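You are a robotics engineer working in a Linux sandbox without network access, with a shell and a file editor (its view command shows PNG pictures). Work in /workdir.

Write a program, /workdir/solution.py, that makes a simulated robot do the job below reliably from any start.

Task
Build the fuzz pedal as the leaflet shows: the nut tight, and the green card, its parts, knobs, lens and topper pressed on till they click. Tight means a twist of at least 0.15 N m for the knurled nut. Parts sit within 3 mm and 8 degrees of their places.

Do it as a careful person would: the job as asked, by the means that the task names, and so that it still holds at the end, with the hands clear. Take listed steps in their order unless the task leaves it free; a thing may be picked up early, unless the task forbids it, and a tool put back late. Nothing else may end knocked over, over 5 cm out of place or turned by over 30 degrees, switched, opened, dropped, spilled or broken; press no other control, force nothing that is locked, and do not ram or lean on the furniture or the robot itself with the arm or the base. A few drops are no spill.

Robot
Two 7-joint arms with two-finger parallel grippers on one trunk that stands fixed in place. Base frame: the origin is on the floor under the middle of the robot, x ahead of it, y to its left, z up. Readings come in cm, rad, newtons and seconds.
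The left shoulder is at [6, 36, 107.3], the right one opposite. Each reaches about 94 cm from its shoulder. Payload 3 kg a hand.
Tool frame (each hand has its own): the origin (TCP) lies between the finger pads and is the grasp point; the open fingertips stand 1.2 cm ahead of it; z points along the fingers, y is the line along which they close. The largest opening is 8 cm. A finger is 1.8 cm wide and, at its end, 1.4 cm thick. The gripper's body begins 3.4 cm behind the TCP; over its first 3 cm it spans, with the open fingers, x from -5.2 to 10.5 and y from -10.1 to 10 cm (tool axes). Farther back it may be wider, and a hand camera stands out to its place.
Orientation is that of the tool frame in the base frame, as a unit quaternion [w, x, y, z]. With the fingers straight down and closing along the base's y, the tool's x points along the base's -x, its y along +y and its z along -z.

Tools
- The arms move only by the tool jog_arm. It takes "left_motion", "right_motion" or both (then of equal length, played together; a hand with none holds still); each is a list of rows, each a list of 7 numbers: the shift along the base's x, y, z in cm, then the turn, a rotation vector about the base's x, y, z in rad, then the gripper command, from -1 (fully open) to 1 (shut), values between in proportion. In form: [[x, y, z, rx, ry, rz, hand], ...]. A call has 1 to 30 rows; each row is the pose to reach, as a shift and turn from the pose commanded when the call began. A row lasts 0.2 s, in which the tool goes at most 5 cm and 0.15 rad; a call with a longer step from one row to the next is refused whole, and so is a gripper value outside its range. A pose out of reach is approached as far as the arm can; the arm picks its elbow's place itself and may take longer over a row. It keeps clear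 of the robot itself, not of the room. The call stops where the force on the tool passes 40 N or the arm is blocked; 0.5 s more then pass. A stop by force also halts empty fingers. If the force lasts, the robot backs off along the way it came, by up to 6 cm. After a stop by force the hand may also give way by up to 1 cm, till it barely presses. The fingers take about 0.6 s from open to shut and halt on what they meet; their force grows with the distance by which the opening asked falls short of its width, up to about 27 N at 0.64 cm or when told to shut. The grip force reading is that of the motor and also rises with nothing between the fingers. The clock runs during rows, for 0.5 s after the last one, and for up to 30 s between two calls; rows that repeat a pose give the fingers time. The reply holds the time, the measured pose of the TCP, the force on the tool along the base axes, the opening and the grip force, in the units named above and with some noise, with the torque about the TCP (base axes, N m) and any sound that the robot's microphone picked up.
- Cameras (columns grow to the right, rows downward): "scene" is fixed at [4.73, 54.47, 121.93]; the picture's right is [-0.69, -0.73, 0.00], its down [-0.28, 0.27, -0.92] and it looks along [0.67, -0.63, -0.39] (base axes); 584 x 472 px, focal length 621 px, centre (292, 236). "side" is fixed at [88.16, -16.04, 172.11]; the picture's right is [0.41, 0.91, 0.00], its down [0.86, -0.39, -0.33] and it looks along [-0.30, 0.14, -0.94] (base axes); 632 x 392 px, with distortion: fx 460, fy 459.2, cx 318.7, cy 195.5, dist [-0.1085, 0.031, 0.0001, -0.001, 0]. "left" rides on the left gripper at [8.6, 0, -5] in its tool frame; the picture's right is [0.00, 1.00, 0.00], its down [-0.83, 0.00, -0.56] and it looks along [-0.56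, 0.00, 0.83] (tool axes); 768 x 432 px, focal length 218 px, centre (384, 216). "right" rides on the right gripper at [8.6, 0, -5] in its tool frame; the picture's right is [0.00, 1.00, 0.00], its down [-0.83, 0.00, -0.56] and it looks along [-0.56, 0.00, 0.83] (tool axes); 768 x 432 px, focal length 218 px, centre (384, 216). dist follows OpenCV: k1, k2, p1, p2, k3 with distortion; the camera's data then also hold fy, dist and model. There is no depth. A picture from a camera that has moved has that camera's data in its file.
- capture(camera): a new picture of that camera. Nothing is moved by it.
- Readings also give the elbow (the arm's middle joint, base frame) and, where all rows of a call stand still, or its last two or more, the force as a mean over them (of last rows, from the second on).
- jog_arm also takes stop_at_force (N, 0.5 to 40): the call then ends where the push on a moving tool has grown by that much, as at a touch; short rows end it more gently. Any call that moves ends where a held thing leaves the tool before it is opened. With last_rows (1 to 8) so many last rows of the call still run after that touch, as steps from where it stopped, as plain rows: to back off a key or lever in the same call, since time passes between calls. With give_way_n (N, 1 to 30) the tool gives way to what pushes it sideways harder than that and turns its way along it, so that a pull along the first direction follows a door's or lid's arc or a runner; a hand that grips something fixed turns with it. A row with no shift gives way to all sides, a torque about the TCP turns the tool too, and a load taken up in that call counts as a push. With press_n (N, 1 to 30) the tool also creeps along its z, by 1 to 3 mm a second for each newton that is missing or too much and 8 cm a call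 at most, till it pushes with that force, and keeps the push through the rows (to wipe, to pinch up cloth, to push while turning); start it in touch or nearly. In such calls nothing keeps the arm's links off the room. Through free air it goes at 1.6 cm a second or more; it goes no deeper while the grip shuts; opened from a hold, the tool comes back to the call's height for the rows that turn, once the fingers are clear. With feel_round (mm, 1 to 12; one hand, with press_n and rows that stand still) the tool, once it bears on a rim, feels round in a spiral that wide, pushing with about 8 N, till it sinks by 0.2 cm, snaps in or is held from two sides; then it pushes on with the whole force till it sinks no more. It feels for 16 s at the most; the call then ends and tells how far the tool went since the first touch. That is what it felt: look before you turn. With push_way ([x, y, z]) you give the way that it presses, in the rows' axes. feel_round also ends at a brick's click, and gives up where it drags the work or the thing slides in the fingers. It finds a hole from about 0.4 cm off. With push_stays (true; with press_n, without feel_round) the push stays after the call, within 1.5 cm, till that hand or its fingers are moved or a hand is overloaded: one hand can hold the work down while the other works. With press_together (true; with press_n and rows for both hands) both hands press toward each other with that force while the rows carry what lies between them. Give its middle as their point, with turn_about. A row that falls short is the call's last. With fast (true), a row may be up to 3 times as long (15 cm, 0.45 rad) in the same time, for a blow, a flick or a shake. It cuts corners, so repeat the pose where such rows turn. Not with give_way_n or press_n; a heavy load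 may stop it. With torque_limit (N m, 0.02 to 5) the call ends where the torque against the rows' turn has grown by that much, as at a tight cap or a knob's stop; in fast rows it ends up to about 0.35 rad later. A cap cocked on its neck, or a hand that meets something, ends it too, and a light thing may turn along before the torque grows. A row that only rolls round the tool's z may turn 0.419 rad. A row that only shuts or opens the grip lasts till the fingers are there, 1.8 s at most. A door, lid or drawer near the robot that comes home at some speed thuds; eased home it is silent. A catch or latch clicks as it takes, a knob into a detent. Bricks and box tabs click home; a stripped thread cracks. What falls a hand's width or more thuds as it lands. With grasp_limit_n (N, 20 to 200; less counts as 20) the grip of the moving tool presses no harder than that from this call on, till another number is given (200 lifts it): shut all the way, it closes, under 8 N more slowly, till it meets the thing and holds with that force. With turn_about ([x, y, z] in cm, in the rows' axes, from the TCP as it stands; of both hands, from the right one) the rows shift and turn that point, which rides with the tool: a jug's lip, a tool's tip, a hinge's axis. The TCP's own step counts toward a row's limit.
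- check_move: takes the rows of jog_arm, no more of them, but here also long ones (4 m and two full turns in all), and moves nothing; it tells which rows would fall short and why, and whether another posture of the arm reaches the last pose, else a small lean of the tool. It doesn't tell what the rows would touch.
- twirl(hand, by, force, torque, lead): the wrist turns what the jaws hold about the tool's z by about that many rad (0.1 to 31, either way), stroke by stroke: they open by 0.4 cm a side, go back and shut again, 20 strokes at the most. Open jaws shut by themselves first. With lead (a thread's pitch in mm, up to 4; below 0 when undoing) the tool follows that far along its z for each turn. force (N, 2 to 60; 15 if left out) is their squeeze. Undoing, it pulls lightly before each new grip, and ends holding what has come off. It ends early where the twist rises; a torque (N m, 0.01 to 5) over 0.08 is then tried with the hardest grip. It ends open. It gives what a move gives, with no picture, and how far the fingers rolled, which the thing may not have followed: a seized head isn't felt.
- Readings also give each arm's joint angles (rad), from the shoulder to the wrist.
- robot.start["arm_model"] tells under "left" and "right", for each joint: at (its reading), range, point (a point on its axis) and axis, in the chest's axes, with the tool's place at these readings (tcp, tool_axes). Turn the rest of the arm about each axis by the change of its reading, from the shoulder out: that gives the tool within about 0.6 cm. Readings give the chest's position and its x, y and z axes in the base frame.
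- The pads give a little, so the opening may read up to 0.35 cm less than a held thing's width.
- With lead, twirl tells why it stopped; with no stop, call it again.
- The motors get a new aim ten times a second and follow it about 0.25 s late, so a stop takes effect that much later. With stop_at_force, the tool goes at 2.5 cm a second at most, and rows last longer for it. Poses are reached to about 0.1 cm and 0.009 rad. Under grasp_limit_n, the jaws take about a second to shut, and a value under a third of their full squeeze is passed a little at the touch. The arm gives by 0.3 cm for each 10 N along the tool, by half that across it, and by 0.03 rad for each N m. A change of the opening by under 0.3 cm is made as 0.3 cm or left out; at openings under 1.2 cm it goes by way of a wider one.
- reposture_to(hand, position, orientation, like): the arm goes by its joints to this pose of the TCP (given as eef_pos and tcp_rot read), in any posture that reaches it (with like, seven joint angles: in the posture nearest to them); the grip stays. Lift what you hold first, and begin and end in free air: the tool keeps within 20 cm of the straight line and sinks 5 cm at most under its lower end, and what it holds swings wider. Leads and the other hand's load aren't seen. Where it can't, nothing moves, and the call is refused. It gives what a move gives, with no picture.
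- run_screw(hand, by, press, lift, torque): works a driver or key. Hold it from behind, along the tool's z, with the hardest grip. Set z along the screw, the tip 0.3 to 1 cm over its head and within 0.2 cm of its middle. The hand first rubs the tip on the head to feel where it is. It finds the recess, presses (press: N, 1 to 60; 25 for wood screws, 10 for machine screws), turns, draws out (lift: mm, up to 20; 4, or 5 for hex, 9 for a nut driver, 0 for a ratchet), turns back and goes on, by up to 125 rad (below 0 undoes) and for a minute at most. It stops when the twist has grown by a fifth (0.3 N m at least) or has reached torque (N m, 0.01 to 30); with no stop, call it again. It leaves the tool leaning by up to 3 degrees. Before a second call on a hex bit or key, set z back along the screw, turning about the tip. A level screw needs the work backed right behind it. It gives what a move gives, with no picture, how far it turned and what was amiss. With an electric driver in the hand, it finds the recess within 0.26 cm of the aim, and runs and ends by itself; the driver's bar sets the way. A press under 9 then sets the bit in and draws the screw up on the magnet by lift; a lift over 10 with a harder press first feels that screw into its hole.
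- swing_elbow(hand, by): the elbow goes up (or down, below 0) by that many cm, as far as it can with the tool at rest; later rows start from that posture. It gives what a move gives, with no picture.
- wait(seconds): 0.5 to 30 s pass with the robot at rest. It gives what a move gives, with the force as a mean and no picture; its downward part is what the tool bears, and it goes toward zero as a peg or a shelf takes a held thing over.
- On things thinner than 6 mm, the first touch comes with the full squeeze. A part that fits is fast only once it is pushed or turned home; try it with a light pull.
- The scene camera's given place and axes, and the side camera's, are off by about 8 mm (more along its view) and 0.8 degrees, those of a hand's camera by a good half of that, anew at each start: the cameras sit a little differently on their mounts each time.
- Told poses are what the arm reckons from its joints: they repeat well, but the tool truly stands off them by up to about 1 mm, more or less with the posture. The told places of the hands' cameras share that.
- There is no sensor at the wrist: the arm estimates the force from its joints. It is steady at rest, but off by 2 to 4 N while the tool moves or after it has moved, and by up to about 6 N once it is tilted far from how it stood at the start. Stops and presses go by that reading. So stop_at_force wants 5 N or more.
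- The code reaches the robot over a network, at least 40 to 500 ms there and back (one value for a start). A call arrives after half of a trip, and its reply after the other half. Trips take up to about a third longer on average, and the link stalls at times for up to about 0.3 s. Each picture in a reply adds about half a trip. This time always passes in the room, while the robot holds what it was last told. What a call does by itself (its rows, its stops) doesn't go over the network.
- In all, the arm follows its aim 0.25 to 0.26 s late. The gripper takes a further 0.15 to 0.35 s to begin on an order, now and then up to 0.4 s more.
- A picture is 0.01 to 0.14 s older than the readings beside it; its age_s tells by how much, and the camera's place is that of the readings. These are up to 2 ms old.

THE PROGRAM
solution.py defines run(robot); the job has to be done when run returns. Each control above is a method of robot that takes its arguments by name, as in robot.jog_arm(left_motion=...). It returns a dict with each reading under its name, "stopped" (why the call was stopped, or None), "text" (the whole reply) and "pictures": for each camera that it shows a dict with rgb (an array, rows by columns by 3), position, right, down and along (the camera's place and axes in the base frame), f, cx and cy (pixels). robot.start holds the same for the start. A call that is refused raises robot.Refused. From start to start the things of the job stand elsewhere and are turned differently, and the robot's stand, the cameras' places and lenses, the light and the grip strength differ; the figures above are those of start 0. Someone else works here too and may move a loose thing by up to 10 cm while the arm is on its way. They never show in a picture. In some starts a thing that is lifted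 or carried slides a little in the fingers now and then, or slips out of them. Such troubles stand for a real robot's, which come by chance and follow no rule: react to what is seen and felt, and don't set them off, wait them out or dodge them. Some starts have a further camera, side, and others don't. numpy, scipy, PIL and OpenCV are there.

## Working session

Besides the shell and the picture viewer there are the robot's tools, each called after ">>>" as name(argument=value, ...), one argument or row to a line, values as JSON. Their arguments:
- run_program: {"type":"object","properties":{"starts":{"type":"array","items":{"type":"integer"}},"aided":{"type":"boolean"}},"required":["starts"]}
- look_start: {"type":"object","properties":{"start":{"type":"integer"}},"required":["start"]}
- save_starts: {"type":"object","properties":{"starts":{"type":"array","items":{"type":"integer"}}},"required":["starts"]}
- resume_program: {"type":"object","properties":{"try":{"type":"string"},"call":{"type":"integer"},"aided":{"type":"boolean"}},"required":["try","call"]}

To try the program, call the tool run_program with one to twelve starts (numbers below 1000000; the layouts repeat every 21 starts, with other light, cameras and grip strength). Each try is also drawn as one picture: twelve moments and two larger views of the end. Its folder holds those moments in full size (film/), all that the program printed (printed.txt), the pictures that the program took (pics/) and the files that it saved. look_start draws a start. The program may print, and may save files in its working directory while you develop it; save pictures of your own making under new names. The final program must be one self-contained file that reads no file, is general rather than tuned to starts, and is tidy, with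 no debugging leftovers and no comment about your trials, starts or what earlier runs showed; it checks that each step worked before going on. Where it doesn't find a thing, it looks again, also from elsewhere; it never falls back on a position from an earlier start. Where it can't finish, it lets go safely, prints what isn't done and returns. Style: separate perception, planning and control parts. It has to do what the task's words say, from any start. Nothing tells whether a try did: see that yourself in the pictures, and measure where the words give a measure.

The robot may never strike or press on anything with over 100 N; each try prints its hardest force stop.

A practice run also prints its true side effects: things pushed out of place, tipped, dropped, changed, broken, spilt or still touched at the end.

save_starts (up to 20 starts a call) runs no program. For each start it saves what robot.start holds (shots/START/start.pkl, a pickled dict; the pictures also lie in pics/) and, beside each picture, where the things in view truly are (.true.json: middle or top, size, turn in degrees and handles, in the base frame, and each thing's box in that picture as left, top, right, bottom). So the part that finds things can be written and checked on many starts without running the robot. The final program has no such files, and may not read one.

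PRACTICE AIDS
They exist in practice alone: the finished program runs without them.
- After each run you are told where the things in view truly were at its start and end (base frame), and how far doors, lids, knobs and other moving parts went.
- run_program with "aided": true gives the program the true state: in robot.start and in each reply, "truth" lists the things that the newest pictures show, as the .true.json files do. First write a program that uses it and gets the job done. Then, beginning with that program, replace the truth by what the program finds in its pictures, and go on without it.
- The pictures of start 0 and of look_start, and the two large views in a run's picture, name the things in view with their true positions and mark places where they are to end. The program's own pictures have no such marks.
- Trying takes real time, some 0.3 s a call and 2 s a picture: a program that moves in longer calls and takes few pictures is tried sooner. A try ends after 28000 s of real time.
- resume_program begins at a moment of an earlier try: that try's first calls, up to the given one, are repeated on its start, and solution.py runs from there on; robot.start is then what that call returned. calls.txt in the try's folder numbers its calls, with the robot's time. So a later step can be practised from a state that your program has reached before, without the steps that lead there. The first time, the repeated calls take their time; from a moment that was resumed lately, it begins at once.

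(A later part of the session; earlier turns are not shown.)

```bash
cd /workdir && cat src/45_match.py src/50_bench.py
```

```text
SURE, LIKELY, FAINT = 0.3, 0.18, 0.05  # how well a model matches the pictures


class Thing:
    """A part as it was last seen."""

    def __init__(self, kind, pose, score=0.0):
        self.kind, self.pose, self.score = kind, pose, score
        self.views, self.failures, self.sank, self.clicked = [], [], False, False
        self.least = LIKELY  # the score that it needs to count as seen

    def agrees_with(self, other):
        return (np.linalg.norm(self.pose.pos - other.pose.pos) < 0.3
                and degrees_apart(self.kind.twin(self.pose.rot, other.pose.rot), other.pose.rot) < 12)


def resting_turns(kind):
    """The ways a small part may lie on a level top."""
    def around(rot, span):
        return [spin(yaw) @ rot for yaw in range(0, span, 15)]

    if not kind.round:
        two_faced = kind.blank or kind.either_way_up
        turns = [rot for roll in range(0, 180 if two_faced else 360, 90) for rot in around(spin(roll, X), 360 if kind.keyed else 180)]
        return turns + [rot for end in (90, -90)[:1 + kind.keyed] for rot in around(spin(end, Y), 180 if two_faced else 360)]
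    turns = around(np.eye(3), 360) if kind.keyed else [np.eye(3)]
    if not kind.either_way_up:
        turns.append(spin(180, X))
    if kind.size[2] > 0.4 * kind.size[0]:
        turns += [rot for roll in ((0, 90, 180, 270) if kind.keyed else (0,))
                  for rot in around(spin(90, Y) @ spin(roll), 180 if kind.either_way_up else 360)]
    return turns


def levelled(kind, rot):
    """The turn into which a part falls from this one when it is let go on a level top."""
    axis = 2 if kind.round else np.abs(rot[2]).argmax()
    now = rot[:, axis]
    if kind.round and abs(now[2]) < np.cos(np.arctan2(kind.size[0], kind.size[2])):
        then = unit(now * [1, 1, 0])
    else:
        then = Z * np.sign(now[2])
    return turn(unit(np.cross(now, then) + 1e-12) * np.radians(angle_between(now, then))) @ rot


def settle(kind, rot, places, ground):
    """The height of a turned part's middle at each place, and whether a step would prop it up there."""
    skin = kind.skin @ rot.T
    skin = skin[skin[:, 2] < skin[:, 2].min() + 1.3]
    skin = skin[np.argsort(skin[:, 2])][::1 + len(skin) // 150]
    inset = skin[:, :2] * (1 - 0.17 / np.maximum(np.linalg.norm(skin[:, :2], axis=1, keepdims=True), 0.17))
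    under = ground.at(places[:, None, :2] + inset)
    heights = (under - skin[:, 2]).max(1)
    above = heights[:, None] + skin[:, 2]
    touching = above - under < 0.25
    step = np.where(touching, under, 0).max(1) - np.where(touching, under, np.inf).min(1)
    beside = (ground.at(places[:, None, :2] + 1.15 * skin[:, :2]) > above).any(1)
    return heights, (step > 0.25) | (beside & (above[:, 0] - under[:, 0] < 0.1))


def likeness(kind, turns, middles, views, blockers=(), soft=False):
    """Scores poses of a part by the edges and colours in some views; middles holds a row of positions for each turn."""
    turns = np.array(turns)
    anchors = middles[:, middles.shape[1] // 2][:, None]
    sums = {}

    def turned(vectors):
        return vectors @ turns.transpose(0, 2, 1)

    def in_sight(view, points):
        flat = points.reshape(-1, 3)
        hidden = ~view.sees(flat)
        if not kind.plain:
            own = [Pose(anchor[0], rot) for anchor, rot in zip(anchors, turns)]
            hidden |= np.concatenate([kind.shape.hides(pose.local(view.eye.pos), pose.local(row)) for pose, row in zip(own, points)])
        for shape, pose in blockers:
            hidden |= shape.hides(pose.local(view.eye.pos), pose.local(flat), -0.12)
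        return ~hidden.reshape(points.shape[:2])

    def gather(name, image, uv, weights, moves, directions=None):
        used = np.arange(len(turns))[:, None], np.argsort(-weights, axis=1)[:, :max(1, (weights > 0).sum(1).max())]
        values = pick_pixels(image, uv[used].astype(np.float32)[:, None] + moves[:, :, None])
        weights, weight = weights[used][..., None].astype(np.float32), weights.sum(1, keepdims=True)
        if directions is None:
            total = (values @ weights)[..., 0]
        else:  # edges that run only one way, as along a line, count for less
            directions = directions[used].astype(np.float32)
            values = values[..., 0] * directions[:, None, :, 0] + values[..., 1] * directions[:, None, :, 1]
            centred = directions - (directions * weights).sum(1, keepdims=True) / (weight[..., None] + 1e-6)
            total = (values @ weights)[..., 0] - 0.6 * np.linalg.norm(values @ (centred * weights), axis=2)
        old = sums.get(name, (0, 0))
        sums[name] = old[0] + total, old[1] + weight

    def mean(name, prior, doubt):
        total, weight = sums.get(name, (0, 0))
        return (total + prior * doubt) / (weight + doubt)

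    samples = kind.shape.samples
    points, tangents, first, second = (turned(samples[:, i:i + 3]) for i in (0, 3, 6, 9))
    points = points + anchors
    painted_on = (samples[:, 6:9] == samples[:, 9:12]).all(1)
    stands_out = kind.tint not in ("light", "blue", "black") and kind.plain
    for view in views:
        scale = view.scale(anchors[0, 0])
        trust = min(scale, 20) / 20
        moves = (view.project(middles) - view.project(anchors)).astype(np.float32)
        toward = unit(view.eye.pos - points)
        a, b = (first * toward).sum(2), (second * toward).sum(2)
        outline = (a > 0) != (b > 0)
        inner = ramp(np.minimum(a, b), 0.1, 0.4) * np.where(painted_on, 1, 0.5) * (samples[:, 12] == 0)
        uv, n = view.edge_normals(points, tangents)
        length = np.linalg.norm(view.project(points + 0.01 * tangents) - uv, axis=2) / (0.01 * scale)
        weights = trust * in_sight(view, points) * np.minimum(length, 1)
        gather("edges", view.soft_edges if soft else view.edges, uv, weights * np.where(outline, 1, inner), moves, doubled(n))
        if stands_out:
            outward = n * np.sign(((uv - view.project(anchors)) * n).sum(2, keepdims=True))
            gather("beyond", view.tint(kind.tint), uv + 2.5 * outward, weights * outline, moves)
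        for tint, probes in kind.probes.items():
            spots = turned(probes[:, :3]) + anchors
            facing = ramp((turned(probes[:, 3:]) * unit(view.eye.pos - spots)).sum(2), 0.15, 0.5)
            gather(tint, view.tint(tint), view.project(spots), trust * facing * in_sight(view, spots), moves)
    marks = sum(0.25 * (mean(tint, 0.4, 0.5) - 0.4) for tint in kind.probes if tint != kind.tint)
    colour = mean(kind.tint, 0.0, 0.5)
    return mean("edges", 0.0, 6.0) * (0.4 + 0.6 * colour) + 0.4 * (colour - 1) - 0.4 * mean("beyond", 0.0, 1.0) + marks


def score_pose(kind, pose, views, blockers=()):
    return float(likeness(kind, [pose.rot], pose.pos[None, None], views, blockers)[0, 0])


def leaning_turns(kind, flat, downhill):
    """The ways a part may lean on a step: with a face on the step's edge, or with an edge of its own on the table."""
    along, turns = np.cross(Z, downhill), []
    for rot in flat:
        own = max((np.cross(Z, way) for way in (*rot.T, *-rot.T) if abs(way[2]) < 0.1), key=lambda hinge: hinge @ along)
        hinges = [along] + [own] * int(own @ along < 0.98 and not (kind.round and abs(rot[2, 2]) > 0.9))
        turns += [spin(degrees, hinge) @ rot for hinge in hinges for degrees in (18, 33, 48)]
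    return turns


def match_part(kind, flat, leaning, near, radius, views, ground, blockers):
    """The pose near a point in which a part best explains the views: in one of the flat turns, or leaning."""
    places, found = np.asarray(near) * [1, 1, 0] + grid(radius, max(0.14, radius / 7)), []
    for turns, leans in ((flat, False), (leaning, True)):
        starts = []
        for batch in (turns[first:first + 60] for first in range(0, len(turns), 60)):
            heights, propped = map(np.array, zip(*(settle(kind, rot, places, ground) for rot in batch)))
            middles = places + heights[..., None] * Z
            scores = likeness(kind, batch, middles, views, blockers, soft=True) - (leans & ~propped)
            starts += [(row.max(), Pose(spots[row.argmax()], rot)) for row, spots, rot in zip(scores, middles, batch)]
        starts.sort(key=lambda start: -start[0])
        play = (0.2, 0.2, 0.15, 10, 10, 10) if leans else (0.2, 0.2, 0.04, 0, 0, 10)
        for pose in (pose for score, pose in starts[:5] if score > starts[0][0] - 0.25):
            if kind.radius < 2:
                pose = best_nearby(kind, pose, views, blockers)
            pose, _ = fit(kind.shape, pose, views, play, (2, 2) if kind.radius < 2 else (5, 4, 3, 2, 2), blockers=blockers)
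            found.append(Thing(kind, pose, score_pose(kind, pose, views, blockers) - 0.04 * leans))
    return max(found, key=lambda thing: thing.score)


def best_nearby(kind, pose, views, blockers):
    turns, places = [spin(by) @ pose.rot for by in (0, -5, 5)], pose.pos + grid(0.15, 0.07)
    scores = likeness(kind, turns, np.tile(places, (len(turns), 1, 1)), views, blockers)
    turned, place = np.unravel_index(scores.argmax(), scores.shape)
    return Pose(places[place], turns[turned])


def colour_patch(kind, near, view):
    """Pixels on the border of a large part's colour round a point, and each pixel's distance from that patch."""
    tidying, size = (cv2.MORPH_OPEN, 9) if kind.plain else (cv2.MORPH_CLOSE, 5)
    coloured = cv2.morphologyEx(view.tint(kind.tint) & view.clear & 128, tidying, np.ones((size, size), np.uint8))
    pieces = [piece[:, 0] for piece in cv2.findContours(coloured, cv2.RETR_EXTERNAL, cv2.CHAIN_APPROX_NONE)[0]]
    spots = [view.on_level(piece, MAT_Z + 2)[:, :2] - near[:2] for piece in pieces]
    pieces = [piece for piece, spot in zip(pieces, spots) if np.ptp(spot, axis=0).max() > 4 and (np.abs(spot.mean(0)) < [8, 13]).all()]
    if not pieces:
        return None
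    border = max(pieces, key=len)
    distance = cv2.distanceTransform(cv2.fillConvexPoly(view.clear.copy(), cv2.convexHull(border), 0), cv2.DIST_L2, 5)
    return view, border[::1 + len(border) // 80].astype(float), distance


def cover_patches(kind, patches, start):
    """Moves a large part till its body covers the patches and little else. A start holds x, y, z, yaw, pitch and roll."""
    rim = np.vstack([lifted(rim_points(kind.outline, 3.0)[0], z) for z in (-kind.half, kind.half)])

    def posed(values):
        return Pose(values[:3], Rotation.from_euler("ZYX", values[3:], degrees=True).as_matrix())

    def gaps(values):
        pose, parts = posed(values), [(values - start)[4:] * [0.5, 1.5]]
        for view, border, distance in patches:
            hull = cv2.convexHull(view.project(pose(kind.shape.corners[0])).astype(np.float32))[:, 0]
            normals = unit((np.roll(hull, -1, 0) - hull)[:, ::-1] * [1, -1] + 1e-9)
            parts += [np.maximum(((border[:, None] - hull) * normals).sum(2).max(1), 0),
                      (1.0 if kind.plain else 0.3) * pick_pixels(distance, view.project(pose(rim)))]
        return np.concatenate(parts)

    def slopes(values):
        return np.column_stack([(gaps(values + step) - gaps(values - step)) / (2 * step.max()) for step in np.diag(steps)])

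    steps = [0.1, 0.1, 0.1, 1, 1, 1]
    return posed(least_squares(gaps, start, slopes, loss="soft_l1", f_scale=2, x_scale=steps, max_nfev=25).x)


def match_tumbled(kind, near, views, blockers):
    """Poses at any attitude in which a large part may lie round a point."""
    patches = [patch for view in views if (patch := colour_patch(kind, near, view))]
    if len(patches) < 2:
        return []
    spots = [view.on_level(border, MAT_Z + 2.5) for view, border, _ in patches]
    spread = sum(np.cov(spot[:, :2].T) for spot in spots)
    middle, yaw = np.median([spot.mean(0) for spot in spots], axis=0), heading(np.linalg.eigh(spread)[1][:, 1])
    body, play = Shape(0.4).prism(kind.outline, -kind.half, kind.half), (0.7, 0.7, 0.7, 8, 8, 8)
    starts = [fit(body, cover_patches(kind, patches, np.array([*middle, yaw, 0, roll])), views, play, (12, 9, 6, 4, 3, 2), blockers=blockers)
              for roll in range(0, 180, 15)]
    fits = [fit(kind.shape, start @ Pose(rot=flip), views, play, (5, 3, 2, 2), blockers=blockers)
            for start, _ in sorted(starts, key=lambda result: -result[1])[:4] for flip in (np.eye(3), spin(180, X), spin(180, Y), spin(180))]
    T = [Thing(kind, pose, score_pose(kind, pose, views, blockers) - 0.04 - 0.1 * (pose.tilt > 125)) for pose, met in fits]
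    for t, f in zip(T, fits): t.met = f[1]
    return T


def read_pointer(pose, views):
    """A knob's pose, set right by the end that is best in view: its top has a white line, its underside a dark bore."""
    flip, spokes = Pose(rot=spin(180, X)), np.stack([circle(d, sides=72) for d in np.linspace(0.7, 1.4, 6)], 1)
    facing, end, view = max(((unit(view.eye.pos - pose.pos) @ end.rot[:, 2] * view.sees(end(lifted(circle(1.6), POINTER_Z))).all(),
                              end, view) for end in (pose, pose @ flip) for view in views), key=lambda face: face[0])

    def brightness(spots):
        points = np.concatenate([spots, np.full((*spots.shape[:-1], 1), POINTER_Z)], -1)
        return pick_pixels(view.image, view.project(end(points))).min(-1)

    rays = brightness(spokes).mean(1)
    lines = rays - np.maximum(np.roll(rays, 9), np.roll(rays, -9))
    if facing < 0.4 or lines.max() < 0.1:
        return end @ flip if facing >= 0.4 and brightness(circle(0.2)).mean() < 0.7 * np.median(rays) else pose
    end = end @ Pose(rot=spin(5 * lines.argmax()))
    middle, along, across = end.pos, np.linspace(0.27, 0.75, 16), np.linspace(-0.4, 0.4, 41)
    for _ in range(3):
        strips = brightness(np.stack(np.meshgrid(along, across, indexing="ij"), -1))
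        level = 0.7 * np.percentile(strips, 25, axis=1, keepdims=True) + 0.3 * strips.max(1, keepdims=True)
        weights = np.maximum(strips - level, 1e-9)
        slope, offset = np.polyfit(along, weights @ across / weights.sum(1), 1)
        end = end @ Pose(offset * Y, turn(np.arctan(slope) * Z))
    return Pose(middle, end.rot)


def still_there(thing, view):
    """Whether a picture shows a part about where it was last seen."""
    pose, met = fit(thing.kind.shape, thing.pose, [view], (0.15, 0.15, 0.05, 3, 3, 5))
    return met > 0.5 or score_pose(thing.kind, pose, [view]) > min(0.05, thing.score - 0.3)
def top_view(views, image_of, points):
    """The weighted mean, over the views that see them, of some picture's values at points; and the weight."""
    total, weight = np.zeros((2, *points.shape[:-1]), np.float32)
    for view in views:
        uv = view.project(points)
        trust = pick_pixels(view.clear, uv) * (15 / np.linalg.norm(points - view.eye.pos, axis=-1)) ** 3
        total += trust * pick_pixels(image_of(view), uv)
        weight += trust
    return total / (weight + 1e-3), weight


def ring_cue(views, points, kind):
    """How well the edges at each point, at the height of a standing tube's top, form that top's rings."""
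    samples = kind.shape.samples
    samples = samples[(samples[:, 2] > kind.half - 0.01) & (samples[:, 12] == 0)][::2]
    total, weight = np.zeros((2, *points.shape[:-1]), np.float32)
    for view in views:
        trust = view.sees(points) * (15 / np.linalg.norm(points - view.eye.pos, axis=-1)) ** 3
        near = trust > 0.2
        for sample in samples:
            uv, n = view.edge_normals(points[near] + sample[:3] * [1, 1, 0], sample[3:6])
            total[near] += trust[near] * (pick_pixels(view.soft_edges, uv) * doubled(n)).sum(1)
        weight += trust * near * len(samples)
    return total / (weight + 0.1)


def peaks(values, floor, apart):
    """Rows and columns of the local maxima above a floor, the highest first."""
    size = 2 * apart + 1
    found = np.argwhere((values >= cv2.dilate(values, np.ones((size, size), np.uint8))) & (values > floor))
    kept = []
    for cell in found[np.argsort(-values[tuple(found.T)])]:
        if all(np.abs(cell - other).max() > apart for other in kept):
            kept.append(cell)
    return kept


def find_mat(views):
    """The blue mat's pose and how well it matched, from views taken high above the bench."""
    step, best = 0.5, (-np.inf, None)
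    ticks = np.arange(-60, 60, step)
    plane = np.stack(np.broadcast_arrays(ticks[:, None], ticks[None, :], 0.0), -1)
    for yaw in range(-20, 21, 4):
        points = Pose([60, 0, MAT_Z], spin(yaw))(plane)
        blue, weight = top_view(views, lambda view: view.tint("blue"), points)
        votes = (blue - 0.35) * (weight > 0.005)
        inner, outer = (cv2.boxFilter(votes, -1, tuple(int(n) | 1 for n in size[::-1] / step), normalize=False,
                                      borderType=cv2.BORDER_CONSTANT) for size in (MAT_SIZE, MAT_SIZE + 4))
        score = (inner - 2 * (outer - inner)) * step ** 2 / MAT_SIZE.prod()
        if score.max() > best[0]:
            best = score.max(), Pose(points[np.unravel_index(score.argmax(), score.shape)], spin(yaw))
    return fit(MAT, best[1], views, (1, 1, 0, 0, 0, 3), (8, 6, 4, 3))[0], best[0]


class Bench:
    """What is known to stand where."""

    def __init__(self, mat):
        self.mat = self.pedal = mat
        self.loose, self.fitted = [], []
        self.phantoms = []  # faint sightings that the fingers found to be nothing

    def solids(self, but=None):
        """Shape and pose of everything known."""
        return ([(MAT, self.mat), (NEST, self.pedal)] + [(t.kind.shape, self.pedal @ t.pose) for t in self.fitted]
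                + [(t.kind.shape, t.pose) for t in self.loose if t is not but])

    def large_solids(self, kind):
        """What a part of this kind may stand on or hide behind."""
        return ([(MAT, self.mat), (NEST, self.pedal)] + [(t.kind.shape, self.pedal @ t.pose) for t in self.fitted]
                + [(t.kind.shape, t.pose) for t in self.loose if t.kind.large and t.kind is not kind])

    def relief(self, solids, centre, reach, cell=0.05):
        relief = Relief(centre, reach, cell)
        for shape, pose in solids:
            relief.add(shape, pose)
        return relief

    def missing(self, kind):
        return kind.count - sum(thing.kind is kind for thing in self.loose + self.fitted)

    def nearest(self, kind):
        """Of the loose parts of a kind, the one nearest to the pedal; one that was seen clearly goes first."""
        return min((thing for thing in self.loose if thing.kind is kind), default=None,
                   key=lambda thing: np.linalg.norm(thing.pose.pos - self.pedal.pos) - 40 * min(thing.score, SURE))

    def at_pedal(self, point):
        return np.all(np.abs(self.pedal.local(point)[:2]) < NEST_SIZE / 2 + 0.4)

    def locate_pedal(self, views, play=0.3):
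        """Measures the pedal anew by whatever of it is built; returns the share of its edges that were met."""
        shape = Shape().joined(NEST, Pose())
        for thing in self.fitted:
            shape.joined(thing.kind.shape, thing.pose, edges=thing.kind.large)
        blockers = [(t.kind.shape, t.pose) for t in self.loose if np.linalg.norm(t.pose.pos - self.pedal.pos) < 15]
        pose, met = fit(shape, self.pedal, views, (play, play, 0.03, 0.1, 0.1, 5 * play), (5, 4, 3, 2, 2), blockers=blockers)
        if met > 0.3:
            self.pedal = Pose([*pose.pos[:2], MAT_Z], spin(pose.yaw))
        return met

    def match(self, kind, near, views, radius=0.7, turns=None):
        """Looks for a part round a point."""
        views = [view for view in views if view.sees(np.array([[*near[:2], MAT_Z + 0.5]]))[0]]
        views = sorted(views, key=lambda view: np.linalg.norm(view.eye.pos - near))[:4]
        if not views:
            return Thing(kind, Pose(near), -1.0)
        solids = self.large_solids(kind)
        offset, flat, leaning = self.mat.local(near)[:2], turns or resting_turns(kind), []
        if turns is None and np.all(np.abs(offset) < MAT_SIZE / 2 + kind.radius + radius / 2):
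            for axis in np.flatnonzero(np.abs(offset) > MAT_SIZE / 2 - 0.3 - radius):
                leaning += leaning_turns(kind, flat, self.mat.rot[:, axis] * np.sign(offset[axis]))
        return match_part(kind, flat, leaning, near, radius, views, self.relief(solids, near, kind.radius + radius + 1), solids)

    def recognise(self, thing, views, seat):
        """The part as the views show it near its last known pose, or on its seat; what does not show is kept."""
        kind, solids = thing.kind, self.large_solids(thing.kind)
        starts = [(thing.pose, (0.15, 0.15, 0.02, 0, 0, 5))]
        if np.linalg.norm(self.pedal.local(thing.pose.pos)[:2] - seat.place) < 0.8:
            rot = levelled(kind, thing.pose.rot)
            starts = [(Pose(self.pedal(seat.pose(height).pos), rot), (0.1, 0.1, 0.1, 2, 2, 5))
                      for height in (seat.rest, seat.entry, seat.home or seat.rest)]
        poses = [fit(kind.shape, pose, views, play, blockers=solids)[0] for pose, play in starts]
        found = [Thing(kind, pose, score_pose(kind, pose, views, solids) + 0.03 + 0.15 * thing.sank) for pose in poses]
        turns = [spin(thing.pose.yaw + half + more) for half in (0, 180) for more in range(-12, 13, 3)] if kind.large else None
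        best = max(found + [self.match(kind, thing.pose.pos, views, 0.8, turns)], key=lambda seen: seen.score)
        pose = Pose(best.pose.pos, kind.twin(best.pose.rot, thing.pose.rot))
        return Thing(kind, read_pointer(pose, views) if kind.name == "knob" else pose, best.score)

    def search_area(self):
        """Points over the part of the bench where the kit may lie, each a little above what it would lie on."""
        step = 0.2
        plane = self.mat(np.stack(np.broadcast_arrays(np.arange(-13.0, 15.1, step)[:, None],
                                                      np.arange(-44, 48, step)[None, :], 0.0), -1))
        plane[..., 2] = self.relief(self.large_solids(None), self.mat.pos, np.array([30, 55]), step).at(plane)
        return plane

    def find_large(self, kind, views):
        """The card or the cover, found as the largest patch of its colour."""
        points = self.search_area()
        points[..., 2] = MAT_Z + max(1.0, kind.size[2])
        patch = top_view(views, lambda view: view.tint(kind.tint), points)[0] > 0.6
        patch = cv2.morphologyEx(patch.astype(np.uint8), cv2.MORPH_CLOSE, np.ones((5, 5), np.uint8))
        count, labels, stats, _ = cv2.connectedComponentsWithStats(patch)
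        found = [Thing(kind, self.mat, -1.0)]
        for index in np.argsort(-stats[1:, cv2.CC_STAT_AREA])[:2] + 1:
            if stats[index, cv2.CC_STAT_AREA] > 300:
                middle, sides, angle = cv2.minAreaRect(points[labels == index][:, :2].astype(np.float32))
                yaw = angle + 90 * (sides[1] > sides[0])
                turns = [spin(yaw + half + more) for half in (0, 180) for more in range(-6, 7, 3)]
                found.append(self.match(kind, np.array([*middle, MAT_Z]), views, 1.4, turns))
        return max(found, key=lambda thing: thing.score)

    def sightings(self, kinds, views):
        """Every likely part of these kinds in the views, the likeliest first."""
        points = self.search_area() + 0.7 * Z
        speckle, weight = top_view(views, lambda view: view.speckle, points)
        free = weight > 0.1
        for pose, size in [(t.pose, t.kind.size) for t in self.loose]:
            free &= (np.abs(pose.local(points)) > size / 2 + 0.2)[..., :2 if pose.tilt < 45 else 3].any(-1)
        found = []
        for kind in kinds:
            tint = top_view(views, lambda view: view.tint("navy" if "navy" in kind.probes else kind.tint), points)[0]
            spread = 1.5 * min(kind.size[:2].prod() ** 0.5, 2.6)
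            cues = [0.3 * (blur(tint, spread) - blur(tint, 2.2 * spread)), blur(speckle * ramp(tint, 0.1, 0.5), spread)]
            if kind.round and kind.either_way_up:
                cues.append(0.3 * ring_cue(views, points + (kind.size[2] - 0.7) * Z, kind))
            places = []
            for cue in cues:
                for cell in peaks(cue * free, 0.02, 4)[:2 * kind.count + 6]:
                    if all(np.linalg.norm(points[tuple(cell)] - other) > 0.45 for other in places):
                        places.append(points[tuple(cell)])
            found += [self.match(kind, place, views, 0.8 if kind.radius < 2 else 1.4) for place in places]
        for thing in found:  # the pedal's many edges can look like anything
            thing.score -= 0.12 * self.at_pedal(thing.pose.pos)
        return sorted(found, key=lambda thing: -thing.score)

    def take_stock(self, views, kinds, least=0.15, rejected=()):
        """Adds the parts of these kinds that the views show and that are not yet accounted for."""
        kinds = [kind for kind in kinds if self.missing(kind) > 0]
        for kind in kinds:
            if kind.large:
                thing = self.find_large(kind, views)
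                if thing.score > least:
                    self.loose.append(thing)
        small = [kind for kind in kinds if not kind.large]
        for thing in self.sightings(small, views) if small else ():
            taken = [t.pose.pos for t in [*self.loose, *self.phantoms, *rejected]] + [self.pedal(t.pose.pos) for t in self.fitted]
            if thing.score > least and self.missing(thing.kind) > 0 and all(
                    np.linalg.norm(thing.pose.pos - other) > 0.85 for other in taken):
                self.loose.append(thing)
```

```bash
cd /workdir && cat src/60_room.py src/65_moves.py
```

```text
# ---------------------------------------------------------------------------
# Planning. An aim is a pose of the hand: x, y, z, yaw and pitch.
# ---------------------------------------------------------------------------

def tool_pose(aim):
    return Pose(aim[:3], tool_axes(*aim[3:]))


def raised(aim, by):
    return aim + [0, 0, by, 0, 0]


def forward_lean(aim):
    return max(tool_axes(*aim[3:])[0, 2], 0)


def upright(aim):
    """The aim with the hand level; if it leaned forward, it is drawn back under the wrist."""
    return aim * [1, 1, 1, 1, 0] + [WRIST * forward_lean(aim), 0, 0, 0, 0]


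def steps_along(way, shift, degrees):
    """Aims along a way, its first one left out, that lie no more than a shift and a turn apart."""
    aims = []
    for a, b in zip(way, way[1:]):
        count = np.ceil(max(np.linalg.norm(b[:3] - a[:3]) / shift, np.linalg.norm(b[3:] - a[3:]) / degrees, 1))
        aims += list(np.linspace(a, b, int(count) + 1)[1:])
    return aims


def strain(side, aim):
    """How hard an aim is on an arm: nought in the middle of its range, infinite beyond its ends."""
    axis = tool_axes(*aim[3:])[:, 2]
    wrist = aim[:3] + WRIST * axis - SHOULDERS[side]
    along = wrist @ axis
    stretch = np.hypot(np.linalg.norm(wrist - along * axis) - 8.8, along)
    twist = abs(aim[3] - heading(aim[:3] - SHOULDERS[side]) - (18 if side == "right" else -18)) / 148
    if stretch > 70.5 or twist > 1:
        return np.inf
    wrist -= 8.8 * unit(wrist - along * axis)
    out = np.linalg.norm(wrist[:2])
    forearm = np.arctan2(-wrist[2], out) + np.arccos((stretch ** 2 + 478) / (78.6 * stretch)) + 0.21
    bent_back = np.degrees(forearm - np.arctan2(-axis[2], axis[:2] @ wrist[:2] / out))
    return np.inf if bent_back > 26 else max(0.0, stretch - 66) / 5 + twist ** 4 + max(0.0, bent_back - 5) / 25


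def windings(side, aim):
    """The aim with each yaw, a full turn apart, at which the arm reaches it; and the strain."""
    aims = [np.array([*aim[:3], wrap(aim[3]) + more, aim[4]]) for more in (-360, 0, 360) if abs(wrap(aim[3]) + more) < 230]
    return [(aim, cost) for aim in aims if (cost := strain(side, aim)) < np.inf]


@lru_cache(maxsize=64)
def finger_sweep(*openings):
    return np.vstack([points for opening in openings for points in both_fingers(FINGER_SKIN, opening)])


class Room:
    """The space that is free for the hand. The fingers may reach into the one part that is being handled."""

    FINGER_MARGINS, BODY_MARGINS, PRICES = (0.28, 0.16, 0.04), (0.8, 0.4, 0.2), (0.0, 0.4, 1.2)
    GAP = 0.1

    def __init__(self, bench, thing=None):
        self.mat, self.known = bench.mat, {}
        reach = np.array([19, 52])
        self.fine = bench.relief(bench.solids(but=thing), self.mat.pos, reach, 0.04)
        self.others = bench.relief(bench.solids(but=thing), self.mat.pos, reach, 0.2)
        self.coarse = bench.relief(bench.solids(), self.mat.pos, reach, 0.2)
        self.for_fingers = [self.fine.widened(margin) for margin in self.FINGER_MARGINS]
        self.for_body = [self.coarse.widened(margin) for margin in self.BODY_MARGINS]
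        self.safe = MAT_Z + (6.5 if any(bench.missing(kind) for kind in KINDS.values() if kind.large) else 2.8)
        self.back = BACK_X
        if thing:
            self.back = max(BACK_X, self.mat.local(thing.pose(thing.kind.skin))[:, 0].max() + 0.2)

    def backdrop(self, points):
        """A bound on the height of what stands behind the mat: the leaflet, and other things to its left."""
        x, y, _ = self.mat.local(points).T
        slope = TABLE_Z + 2.75 * (x - self.back)
        return np.minimum(np.where(y < 11, slope, (x > BACK_X + 2) * np.maximum(slope - 11, TABLE_Z + 8)), TABLE_Z + 30)

    def floors(self, aim, *openings):
        """For each width of margin, the lowest height of the aim at which the hand is clear at these openings."""
        key = (*np.round(aim[:2], 2), round(wrap(aim[3]), 1), round(aim[4], 1), *np.round(openings, 2))
            tool = Pose([*aim[:2], 0], tool_axes(*aim[3:]))
            fingers, body = tool(finger_sweep(*key[4:])), tool(BODY_SKIN)
            floors = np.maximum(self.fine.lifts(fingers, self.for_fingers), self.coarse.lifts(body, self.for_body))
            both = np.vstack([fingers[::2], body])
            if self.mat.local(both)[:, 0].max() > BACK_X - 0.5:
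                floors = np.maximum(floors, [(self.backdrop(both + margin * self.mat.rot[:, 0]) - both[:, 2]).max()
                                             for margin in self.FINGER_MARGINS])
            self.known[key] = floors + self.GAP

    def price(self, aim, *openings):
        """What the tightness of an aim costs; infinite if the hand has no room."""
        return next((price for price, floor in zip(self.PRICES, self.floors(aim, *openings)) if floor < aim[2] + 1e-3), np.inf)

    def route(self, start, end, opening, load=()):
        """A way between two aims that leads over everything, with a load given as points in the tool's frame.

        A hand that leans forward is levelled for a long way, on which its wrist could flip over.
        """
        points = np.vstack([finger_sweep(round(opening, 1))[::3], BODY_SKIN, np.reshape(load, (-1, 3))])
        heights, ways = np.maximum(self.others.widened(1.0), MAT_Z + 1.2 if len(load) else self.safe + 1.0), []
        direct = [start] + steps_along([start, end], 5.0, 20.0)
        levelling = len(direct) > 2 and max(map(forward_lean, direct)) > 0.2
        for limit in (np.inf, 2.0, -5.0):  # drawing back first lets the hand turn away from the leaflet
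            drawn = [aim - np.append(self.mat.rot[:, 0], [0, 0]) * max(self.mat.local(aim[:3])[0] - limit, 0) for aim in (start, end)]
            way, cruise = [start, drawn[0], *(map(upright, drawn) if levelling else ()), drawn[1], end], 0.0
            for aim in [start] + steps_along(way, 1.2, 5.0):
                swept = Pose([*aim[:2], 0], tool_axes(*aim[3:]))(points)
                under = np.maximum(self.others.at(swept, heights), self.backdrop(swept + 0.3 * self.mat.rot[:, 0]))
                cruise = max(cruise, (under - swept[:, 2]).max() + 1.0)
            way = [start] + [raised(aim, max(0, cruise - aim[2])) for aim in way] + [end]
            length = np.linalg.norm(np.diff(np.array(way)[:, :3], axis=0), axis=1).sum()
            ways.append((length + 2 * cruise, [b for a, b in zip(way, way[1:]) if np.abs(b - a).max() > 1e-6] or [end]))
        return min(ways, key=lambda way: way[0])[1]

    @cached_property
    def elbow_room(self):
        """For each cell, how far it lies from anything that is not bare mat."""
        bare = np.abs(self.others.heights - MAT_Z) < 0.05
        return cv2.distanceTransform(bare.astype(np.uint8), cv2.DIST_L2, 5) * self.others.cell
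PAD_HALF, PAD_FROM, PAD_TO, PAD_AIM = 0.87, -0.55, 1.15, 0.45
LEVEL_PITCHES = (0, -10, 10, -20, 20, -27, -32)
OFFSETS = (0, -0.1, 0.1, -0.2, 0.2, -0.35, 0.35, -0.5, 0.5, -0.75, 0.75)
STEEP_PITCHES = (-32, -25, -15, 35, 45, 51)


def closing_yaws(thing, square):
    """Yaws at which the hand may close on a part, each with the angle by which the pads miss its faces."""
    kind, rot = thing.kind, thing.pose.rot
    if kind.round and abs(rot[2, 2]) > 0.99:
        return [(wrap(kind.keyed * thing.pose.yaw + yaw), 0.0) for yaw in range(0, 360, 15)]
    normals = [rot[:, 2], unit(np.cross(rot[:, 2], Z))] if kind.round else list(rot.T)
    normals = [normal for normal in normals if abs(normal[2]) < 0.6]
    yaws = [heading(normal) + side for normal in normals for side in (-90, 90)]
    yaws += [] if square else range(-180, 180, 15)
    return [(wrap(yaw), min(90 - abs(angle_between(tool_axes(yaw)[:, 1], normal) - 90) for normal in normals)) for yaw in yaws]


class Grip:
    """A way to take a part; contacts holds, for each pad, the points of the part that it may meet."""

    def __init__(self, thing, aim, width, opening, contacts, price):
        self.thing, self.aim, self.width, self.opening, self.contacts, self.price = thing, aim, width, opening, contacts, price
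        self.release = max(width + 0.45, 1.3)
        tool = tool_pose(aim)
        self.held = tool.inverse() @ thing.pose
        self.depth = min(np.min([PAD_HALF - np.abs(x), PAD_TO - z, z - PAD_FROM], axis=0).max()
                         for x, _, z in (tool.local(points).T for points in contacts))
        off_middle = np.linalg.norm(self.held.pos - PAD_AIM * Z)
        self.cost = price + 4 * max(0, 0.6 - self.depth) + 0.6 * off_middle if self.depth > 0.12 else np.inf

    def higher(self, by):
        return Grip(self.thing, raised(self.aim, by), self.width, self.opening, self.contacts, self.price) if by > 0 else self

    def putting(self, middle, yaw, pitch):
        """The aim that brings the part's middle to a point."""
        return np.array([*(middle - tool_axes(yaw, pitch) @ self.held.pos), yaw, pitch])


class Move:
    """Taking a part and putting it on a seat, or else on the mat; outcome is where it should then be."""

    def __init__(self, cost, side, grip, pick, put, outcome, seat=None):
        self.cost, self.side, self.grip, self.pick, self.put = cost, side, grip, pick, put
        self.outcome, self.seat = outcome, seat

    def resembles(self, other):
        return self.side == other.side and np.all(np.abs(self.pick - other.pick) < [0.6, 0.6, 0.25, 10, 6])


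class Planner:
    """Finds the moves that bring a loose part on toward its seat."""

    EASY = 3.0

    def __init__(self, bench, thing, seat, side):
        self.room, self.pedal, self.thing, self.seat = Room(bench, thing), bench.pedal, thing, seat
        self.changes = {other: 0.0 if other == side else 0.4 for other in SHOULDERS}

    def moves(self):
        """The best first: on to the seat or a step toward upright, unless shifting the part first does better."""
        direct = self.onward(self.thing)[:20]
        best = direct[0].cost if direct else np.inf
        yield from (move for move in direct if move.cost < self.EASY)
        later = [(move.cost, move) for move in direct if move.cost >= self.EASY]
        for move in self.shifts():
            after = min((step.cost for step in self.onward(Thing(self.thing.kind, move.outcome))), default=np.inf)
            if after < min(best - 1, self.EASY):
                yield move
            else:
                later.append((after + 1, move))
        yield from (move for _, move in sorted(later, key=lambda pair: pair[0]))

    def onward(self, thing):
        kind, rot = thing.kind, thing.pose.rot
        if degrees_apart(rot, levelled(kind, rot)) > 7:
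            return []
        return self.fits(thing) if kind.uprightness(rot) > 0.9 else self.quarter_turns(thing)

    def grips(self, thing, pitches, offsets, square=True):
        """The grips for which there is room, with the pads shifted along the hand's heading by each of the offsets."""
        skin = thing.pose(thing.kind.skin)
        for yaw, missed in closing_yaws(thing, square):
            across, ahead = skin @ tool_axes(yaw)[:, 1], -tool_axes(yaw)[:, 0]
            width = np.ptp(across)
            contacts = skin[across > across.max() - 0.06], skin[across < across.min() + 0.06]
            for pitch, offset in product(pitches, offsets) if width < 7 else ():
                aim = np.array([*(thing.pose.pos + offset * ahead - PAD_AIM * tool_axes(yaw, pitch)[:, 2]), yaw, pitch])
                options, lowest = [], thing.kind.radius + 1.0
                for opening, narrow in ((min(width + 1.1, 8), 0), (max(width + 0.6, 1.3), 0.4)):
                    for floor, price in zip(self.room.floors(aim, width, opening), Room.PRICES):
                        if (lift := max(0, floor - aim[2])) < lowest - 0.04:
                            options.append(Grip(thing, raised(aim, lift), width, opening, contacts, price + narrow + missed / 20))
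                            lowest = lift
                    if lowest == 0 or options and options[0].cost < 0.8:
                        break
                if options and (grip := min(options, key=lambda grip: grip.cost)).cost < np.inf:
                    yield grip

    def arms(self, aim):
        return [(side, wound, cost + change) for side, change in self.changes.items() for wound, cost in windings(side, aim)]

    def fits(self, thing):
        """Moves that put an upright part on its seat. The hand leans only where that pays."""
        offsets, moves = (0, -0.3, 0.3) if thing.kind.round else OFFSETS, []
        for pitch in LEVEL_PITCHES:
            lean, best = 0.06 * abs(pitch), min((move.cost for move in moves), default=np.inf)
            for grip in self.grips(thing, [pitch], offsets) if lean < best + 0.5 else ():
                if grip.cost + lean < best + 0.5 and self.arms(grip.aim):
                    moves += self.seatings(grip, lean)
                    best = min((move.cost for move in moves), default=np.inf)
        return sorted(moves, key=lambda move: move.cost)

    def seatings(self, grip, cost):
        thing, (yaw, pitch) = grip.thing, grip.aim[3:]
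        target = self.pedal @ self.seat.pose(self.seat.release)
        if thing.kind.round and not thing.kind.keyed:
            yaws = target.yaw + np.arange(0, 360, 15)
        else:
            yaws = yaw - thing.pose.yaw + target.yaw + np.array([0] if thing.kind.keyed else [0, 180])
        for put_yaw in yaws:
            put = grip.putting(target.pos, put_yaw, pitch)
            lifts = np.maximum(self.room.floors(put, grip.width, grip.release) - put[2], 0)
            price, lift = min((grip.higher(lift).cost + price, lift) for lift, price in zip(lifts, Room.PRICES))
            final, outcome = grip.higher(lift), Pose(target.pos, spin(put_yaw - yaw) @ thing.pose.rot)
            for side, pick, effort in self.arms(final.aim) if price < np.inf else ():
                for end, more in windings(side, raised(put, lift)):
                    yield Move(cost + price + effort + more + 0.002 * abs(end[3] - pick[3]), side, final, pick, end, outcome, self.seat)

    def quarter_turns(self, thing):
        """Moves that tip a part by a quarter turn toward upright and leave it on the mat."""
        kind, rot, options = thing.kind, levelled(thing.kind, thing.pose.rot), []
        for grip in self.grips(thing, STEEP_PITCHES, np.arange(-10, 11) * 0.1):
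            yaw, pitch = grip.aim[3:]
            after = spin(90 if pitch < 0 else -90, tool_axes(yaw)[:, 1]) @ rot
            if kind.uprightness(after) > kind.uprightness(rot) + 0.5:
                options += [(grip, other, after) for other in STEEP_PITCHES if other * pitch < 0]
        return sorted(self.set_downs(thing, options, 3), key=lambda move: move.cost)

    def shifts(self):
        """Moves that leave the part level on a free piece of the mat."""
        thing, options = self.thing, []
        after = levelled(thing.kind, thing.pose.rot)
        lean = Rotation.from_matrix(after @ thing.pose.rot.T).as_rotvec(degrees=True)
        for grip in self.grips(thing, LEVEL_PITCHES, OFFSETS, square=False):
            grip.cost += 0.02 * abs(grip.aim[4])
            options.append((grip, float(np.clip(round(grip.aim[4] + lean @ tool_axes(grip.aim[3])[:, 1]), -32, 51)), after))
        return self.set_downs(thing, options, 10)

    def set_downs(self, thing, options, choices):
        """Moves on to the mat, from options that each hold a grip, the pitch at the release and the part's turn after it."""
        kind, ranked, tried = thing.kind, [], set()
        for grip, pitch, after in options:
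            tool = tool_axes(grip.aim[3], pitch)
            rot = tool @ grip.held.rot
            height, resting = (-(kind.skin @ r[2]).min() for r in (rot, after))
            hand_low = -(np.vstack([FINGER_SKIN, BODY_SKIN]) @ tool[2]).min()
            drop = max(0, hand_low + Room.GAP - height + (tool @ grip.held.pos)[2])
            tipping = np.degrees(np.arctan2(np.ptp(kind.skin @ after.T @ spin(grip.aim[3])[:, 0]) / 2, resting))
            unsteady = degrees_apart(rot, after) / tipping
            if drop < 0.3 and unsteady < 0.6:
                ranked += [(grip.cost + 3 * drop + 2 * unsteady + effort, side, pick, grip, pitch, after, height + drop, resting)
                           for side, pick, effort in self.arms(grip.aim)]
        for cost, side, pick, grip, pitch, after, height, resting in sorted(ranked, key=lambda option: option[0]):
            if (key := (side, round(pick[3]), pick[4] < 0)) in tried or len(tried) > 5:
                continue
            tried.add(key)
            for more, spot, put in islice(self.spots(side, grip, pick[3], pitch, height), max(2, choices // len(tried))):
                yield Move(cost + more, side, grip, pick, put, Pose(spot + resting * Z, spin(put[3] - pick[3]) @ after))

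    def spots(self, side, grip, yaw, pitch, height):
        """Bare spots on the mat where the hand can let go of a part, the roomiest and nearest first."""
        room, thing = self.room, grip.thing
        spots = room.mat([(x, y, 0) for x in np.arange(-7.5, 7, 1.5) for y in np.arange(-30, 31, 1.5)])
        spare = room.others.at(spots, room.elbow_room) - thing.kind.radius
        costs = (0.3 * np.maximum(3.2 - spare, 0) + 0.01 * np.linalg.norm(spots - thing.pose.pos, axis=1)
                 + 0.01 * np.linalg.norm(spots - self.pedal([-6, 0, 0]), axis=1))
        options = [(cost + 0.002 * abs(by), spot, by) for cost, spot in zip(costs[spare > 0.3], spots[spare > 0.3])
                   for by in range(-180, 181, 30)]
        offered = [(thing.pose.pos, 0)] if pitch == grip.aim[4] == 0 else []
        for cost, spot, by in sorted(options, key=lambda option: option[0]):
            put = grip.putting(spot + (height + 0.01) * Z, yaw + by, pitch)
            if any(by == other and np.linalg.norm(spot - place) < 5 for place, other in offered):
                continue
            if (effort := strain(side, put)) < 0.8 and room.price(put, grip.width, grip.release + 0.4) == 0:
                offered.append((spot, by))
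                yield cost + effort, spot, put


def plan_looks(bench, thing, earlier, hand, height):
    """Arms and aims from which a hand camera sees a part well, and from a new side; the best first."""
    room, target, kind, options = Room(bench), thing.pose.pos, thing.kind, []
    telling = thing.pose.rot[:, 2] if kind.name == "knob" and abs(thing.pose.tilt - 90) < 20 else Z
    for yaw, pitch, back in product(range(-180, 180, 30), (25, 5, -15), (2.0, 5.0, 8.0)):
        rot = tool_axes(yaw, pitch)
        aim = np.array([*(target + back * tool_axes(yaw)[:, 0] + height * Z - rot @ CAMERA_MOUNT.pos), yaw, pitch])
        aim[2] = max(aim[2], room.floors(aim, 8)[0] + 1.0, room.safe + FINGERTIP)
        eye = tool_pose(aim)(CAMERA_MOUNT.pos)
        ray = target - eye
        if 5 < angle_between(ray, rot[:, 2]) < 46 and ray @ rot[:, 0] < 0:
            hidden = any(shape.hides(pose.local(eye), pose.local([target + 0.5 * Z]))[0] for shape, pose in bench.large_solids(kind))
            cost = 0.2 * np.linalg.norm(ray) + 2.5 * (1 - abs(unit(ray) @ telling)) + 2 * hidden
            cost += sum(2.5 * np.exp(-(angle_between(ray, target - view.eye.pos) / 35) ** 2) for view in earlier)
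            options += [(cost + effort + (0.002 * abs(wound[3] - hand.aim[3]) if side == hand.side else 0.7), side, wound)
                        for side in SHOULDERS for wound, effort in windings(side, aim)]
    return room, [option[1:] for option in sorted(options, key=lambda option: option[0])]


def plan_presses(bench, thing, seat, hand):
    """Arms and aims at which the fingertips bear on a seated part, once it is home, and on nothing else."""
    room, options = Room(bench, thing), []
    spot, opening = thing.kind.press
    top = (bench.pedal @ seat.pose(seat.home))(spot)
    for yaw, shift in product(range(0, 360, 180 if opening else 30), grid(0 if opening else 0.6, 0.15)):
        aim = np.array([*(top + bench.pedal.rot @ shift + FINGERTIP * Z), bench.pedal.yaw + yaw, 0])
        cost = room.price(aim, opening) + 1.5 * np.linalg.norm(shift)
        options += [(cost + effort + (0.002 * abs(wound[3] - hand.aim[3]) if side == hand.side else 0.5), side, wound)
                    for side in SHOULDERS for wound, effort in windings(side, aim) if cost < np.inf]
    return [option[1:] for option in sorted(options, key=lambda option: option[0])]
```

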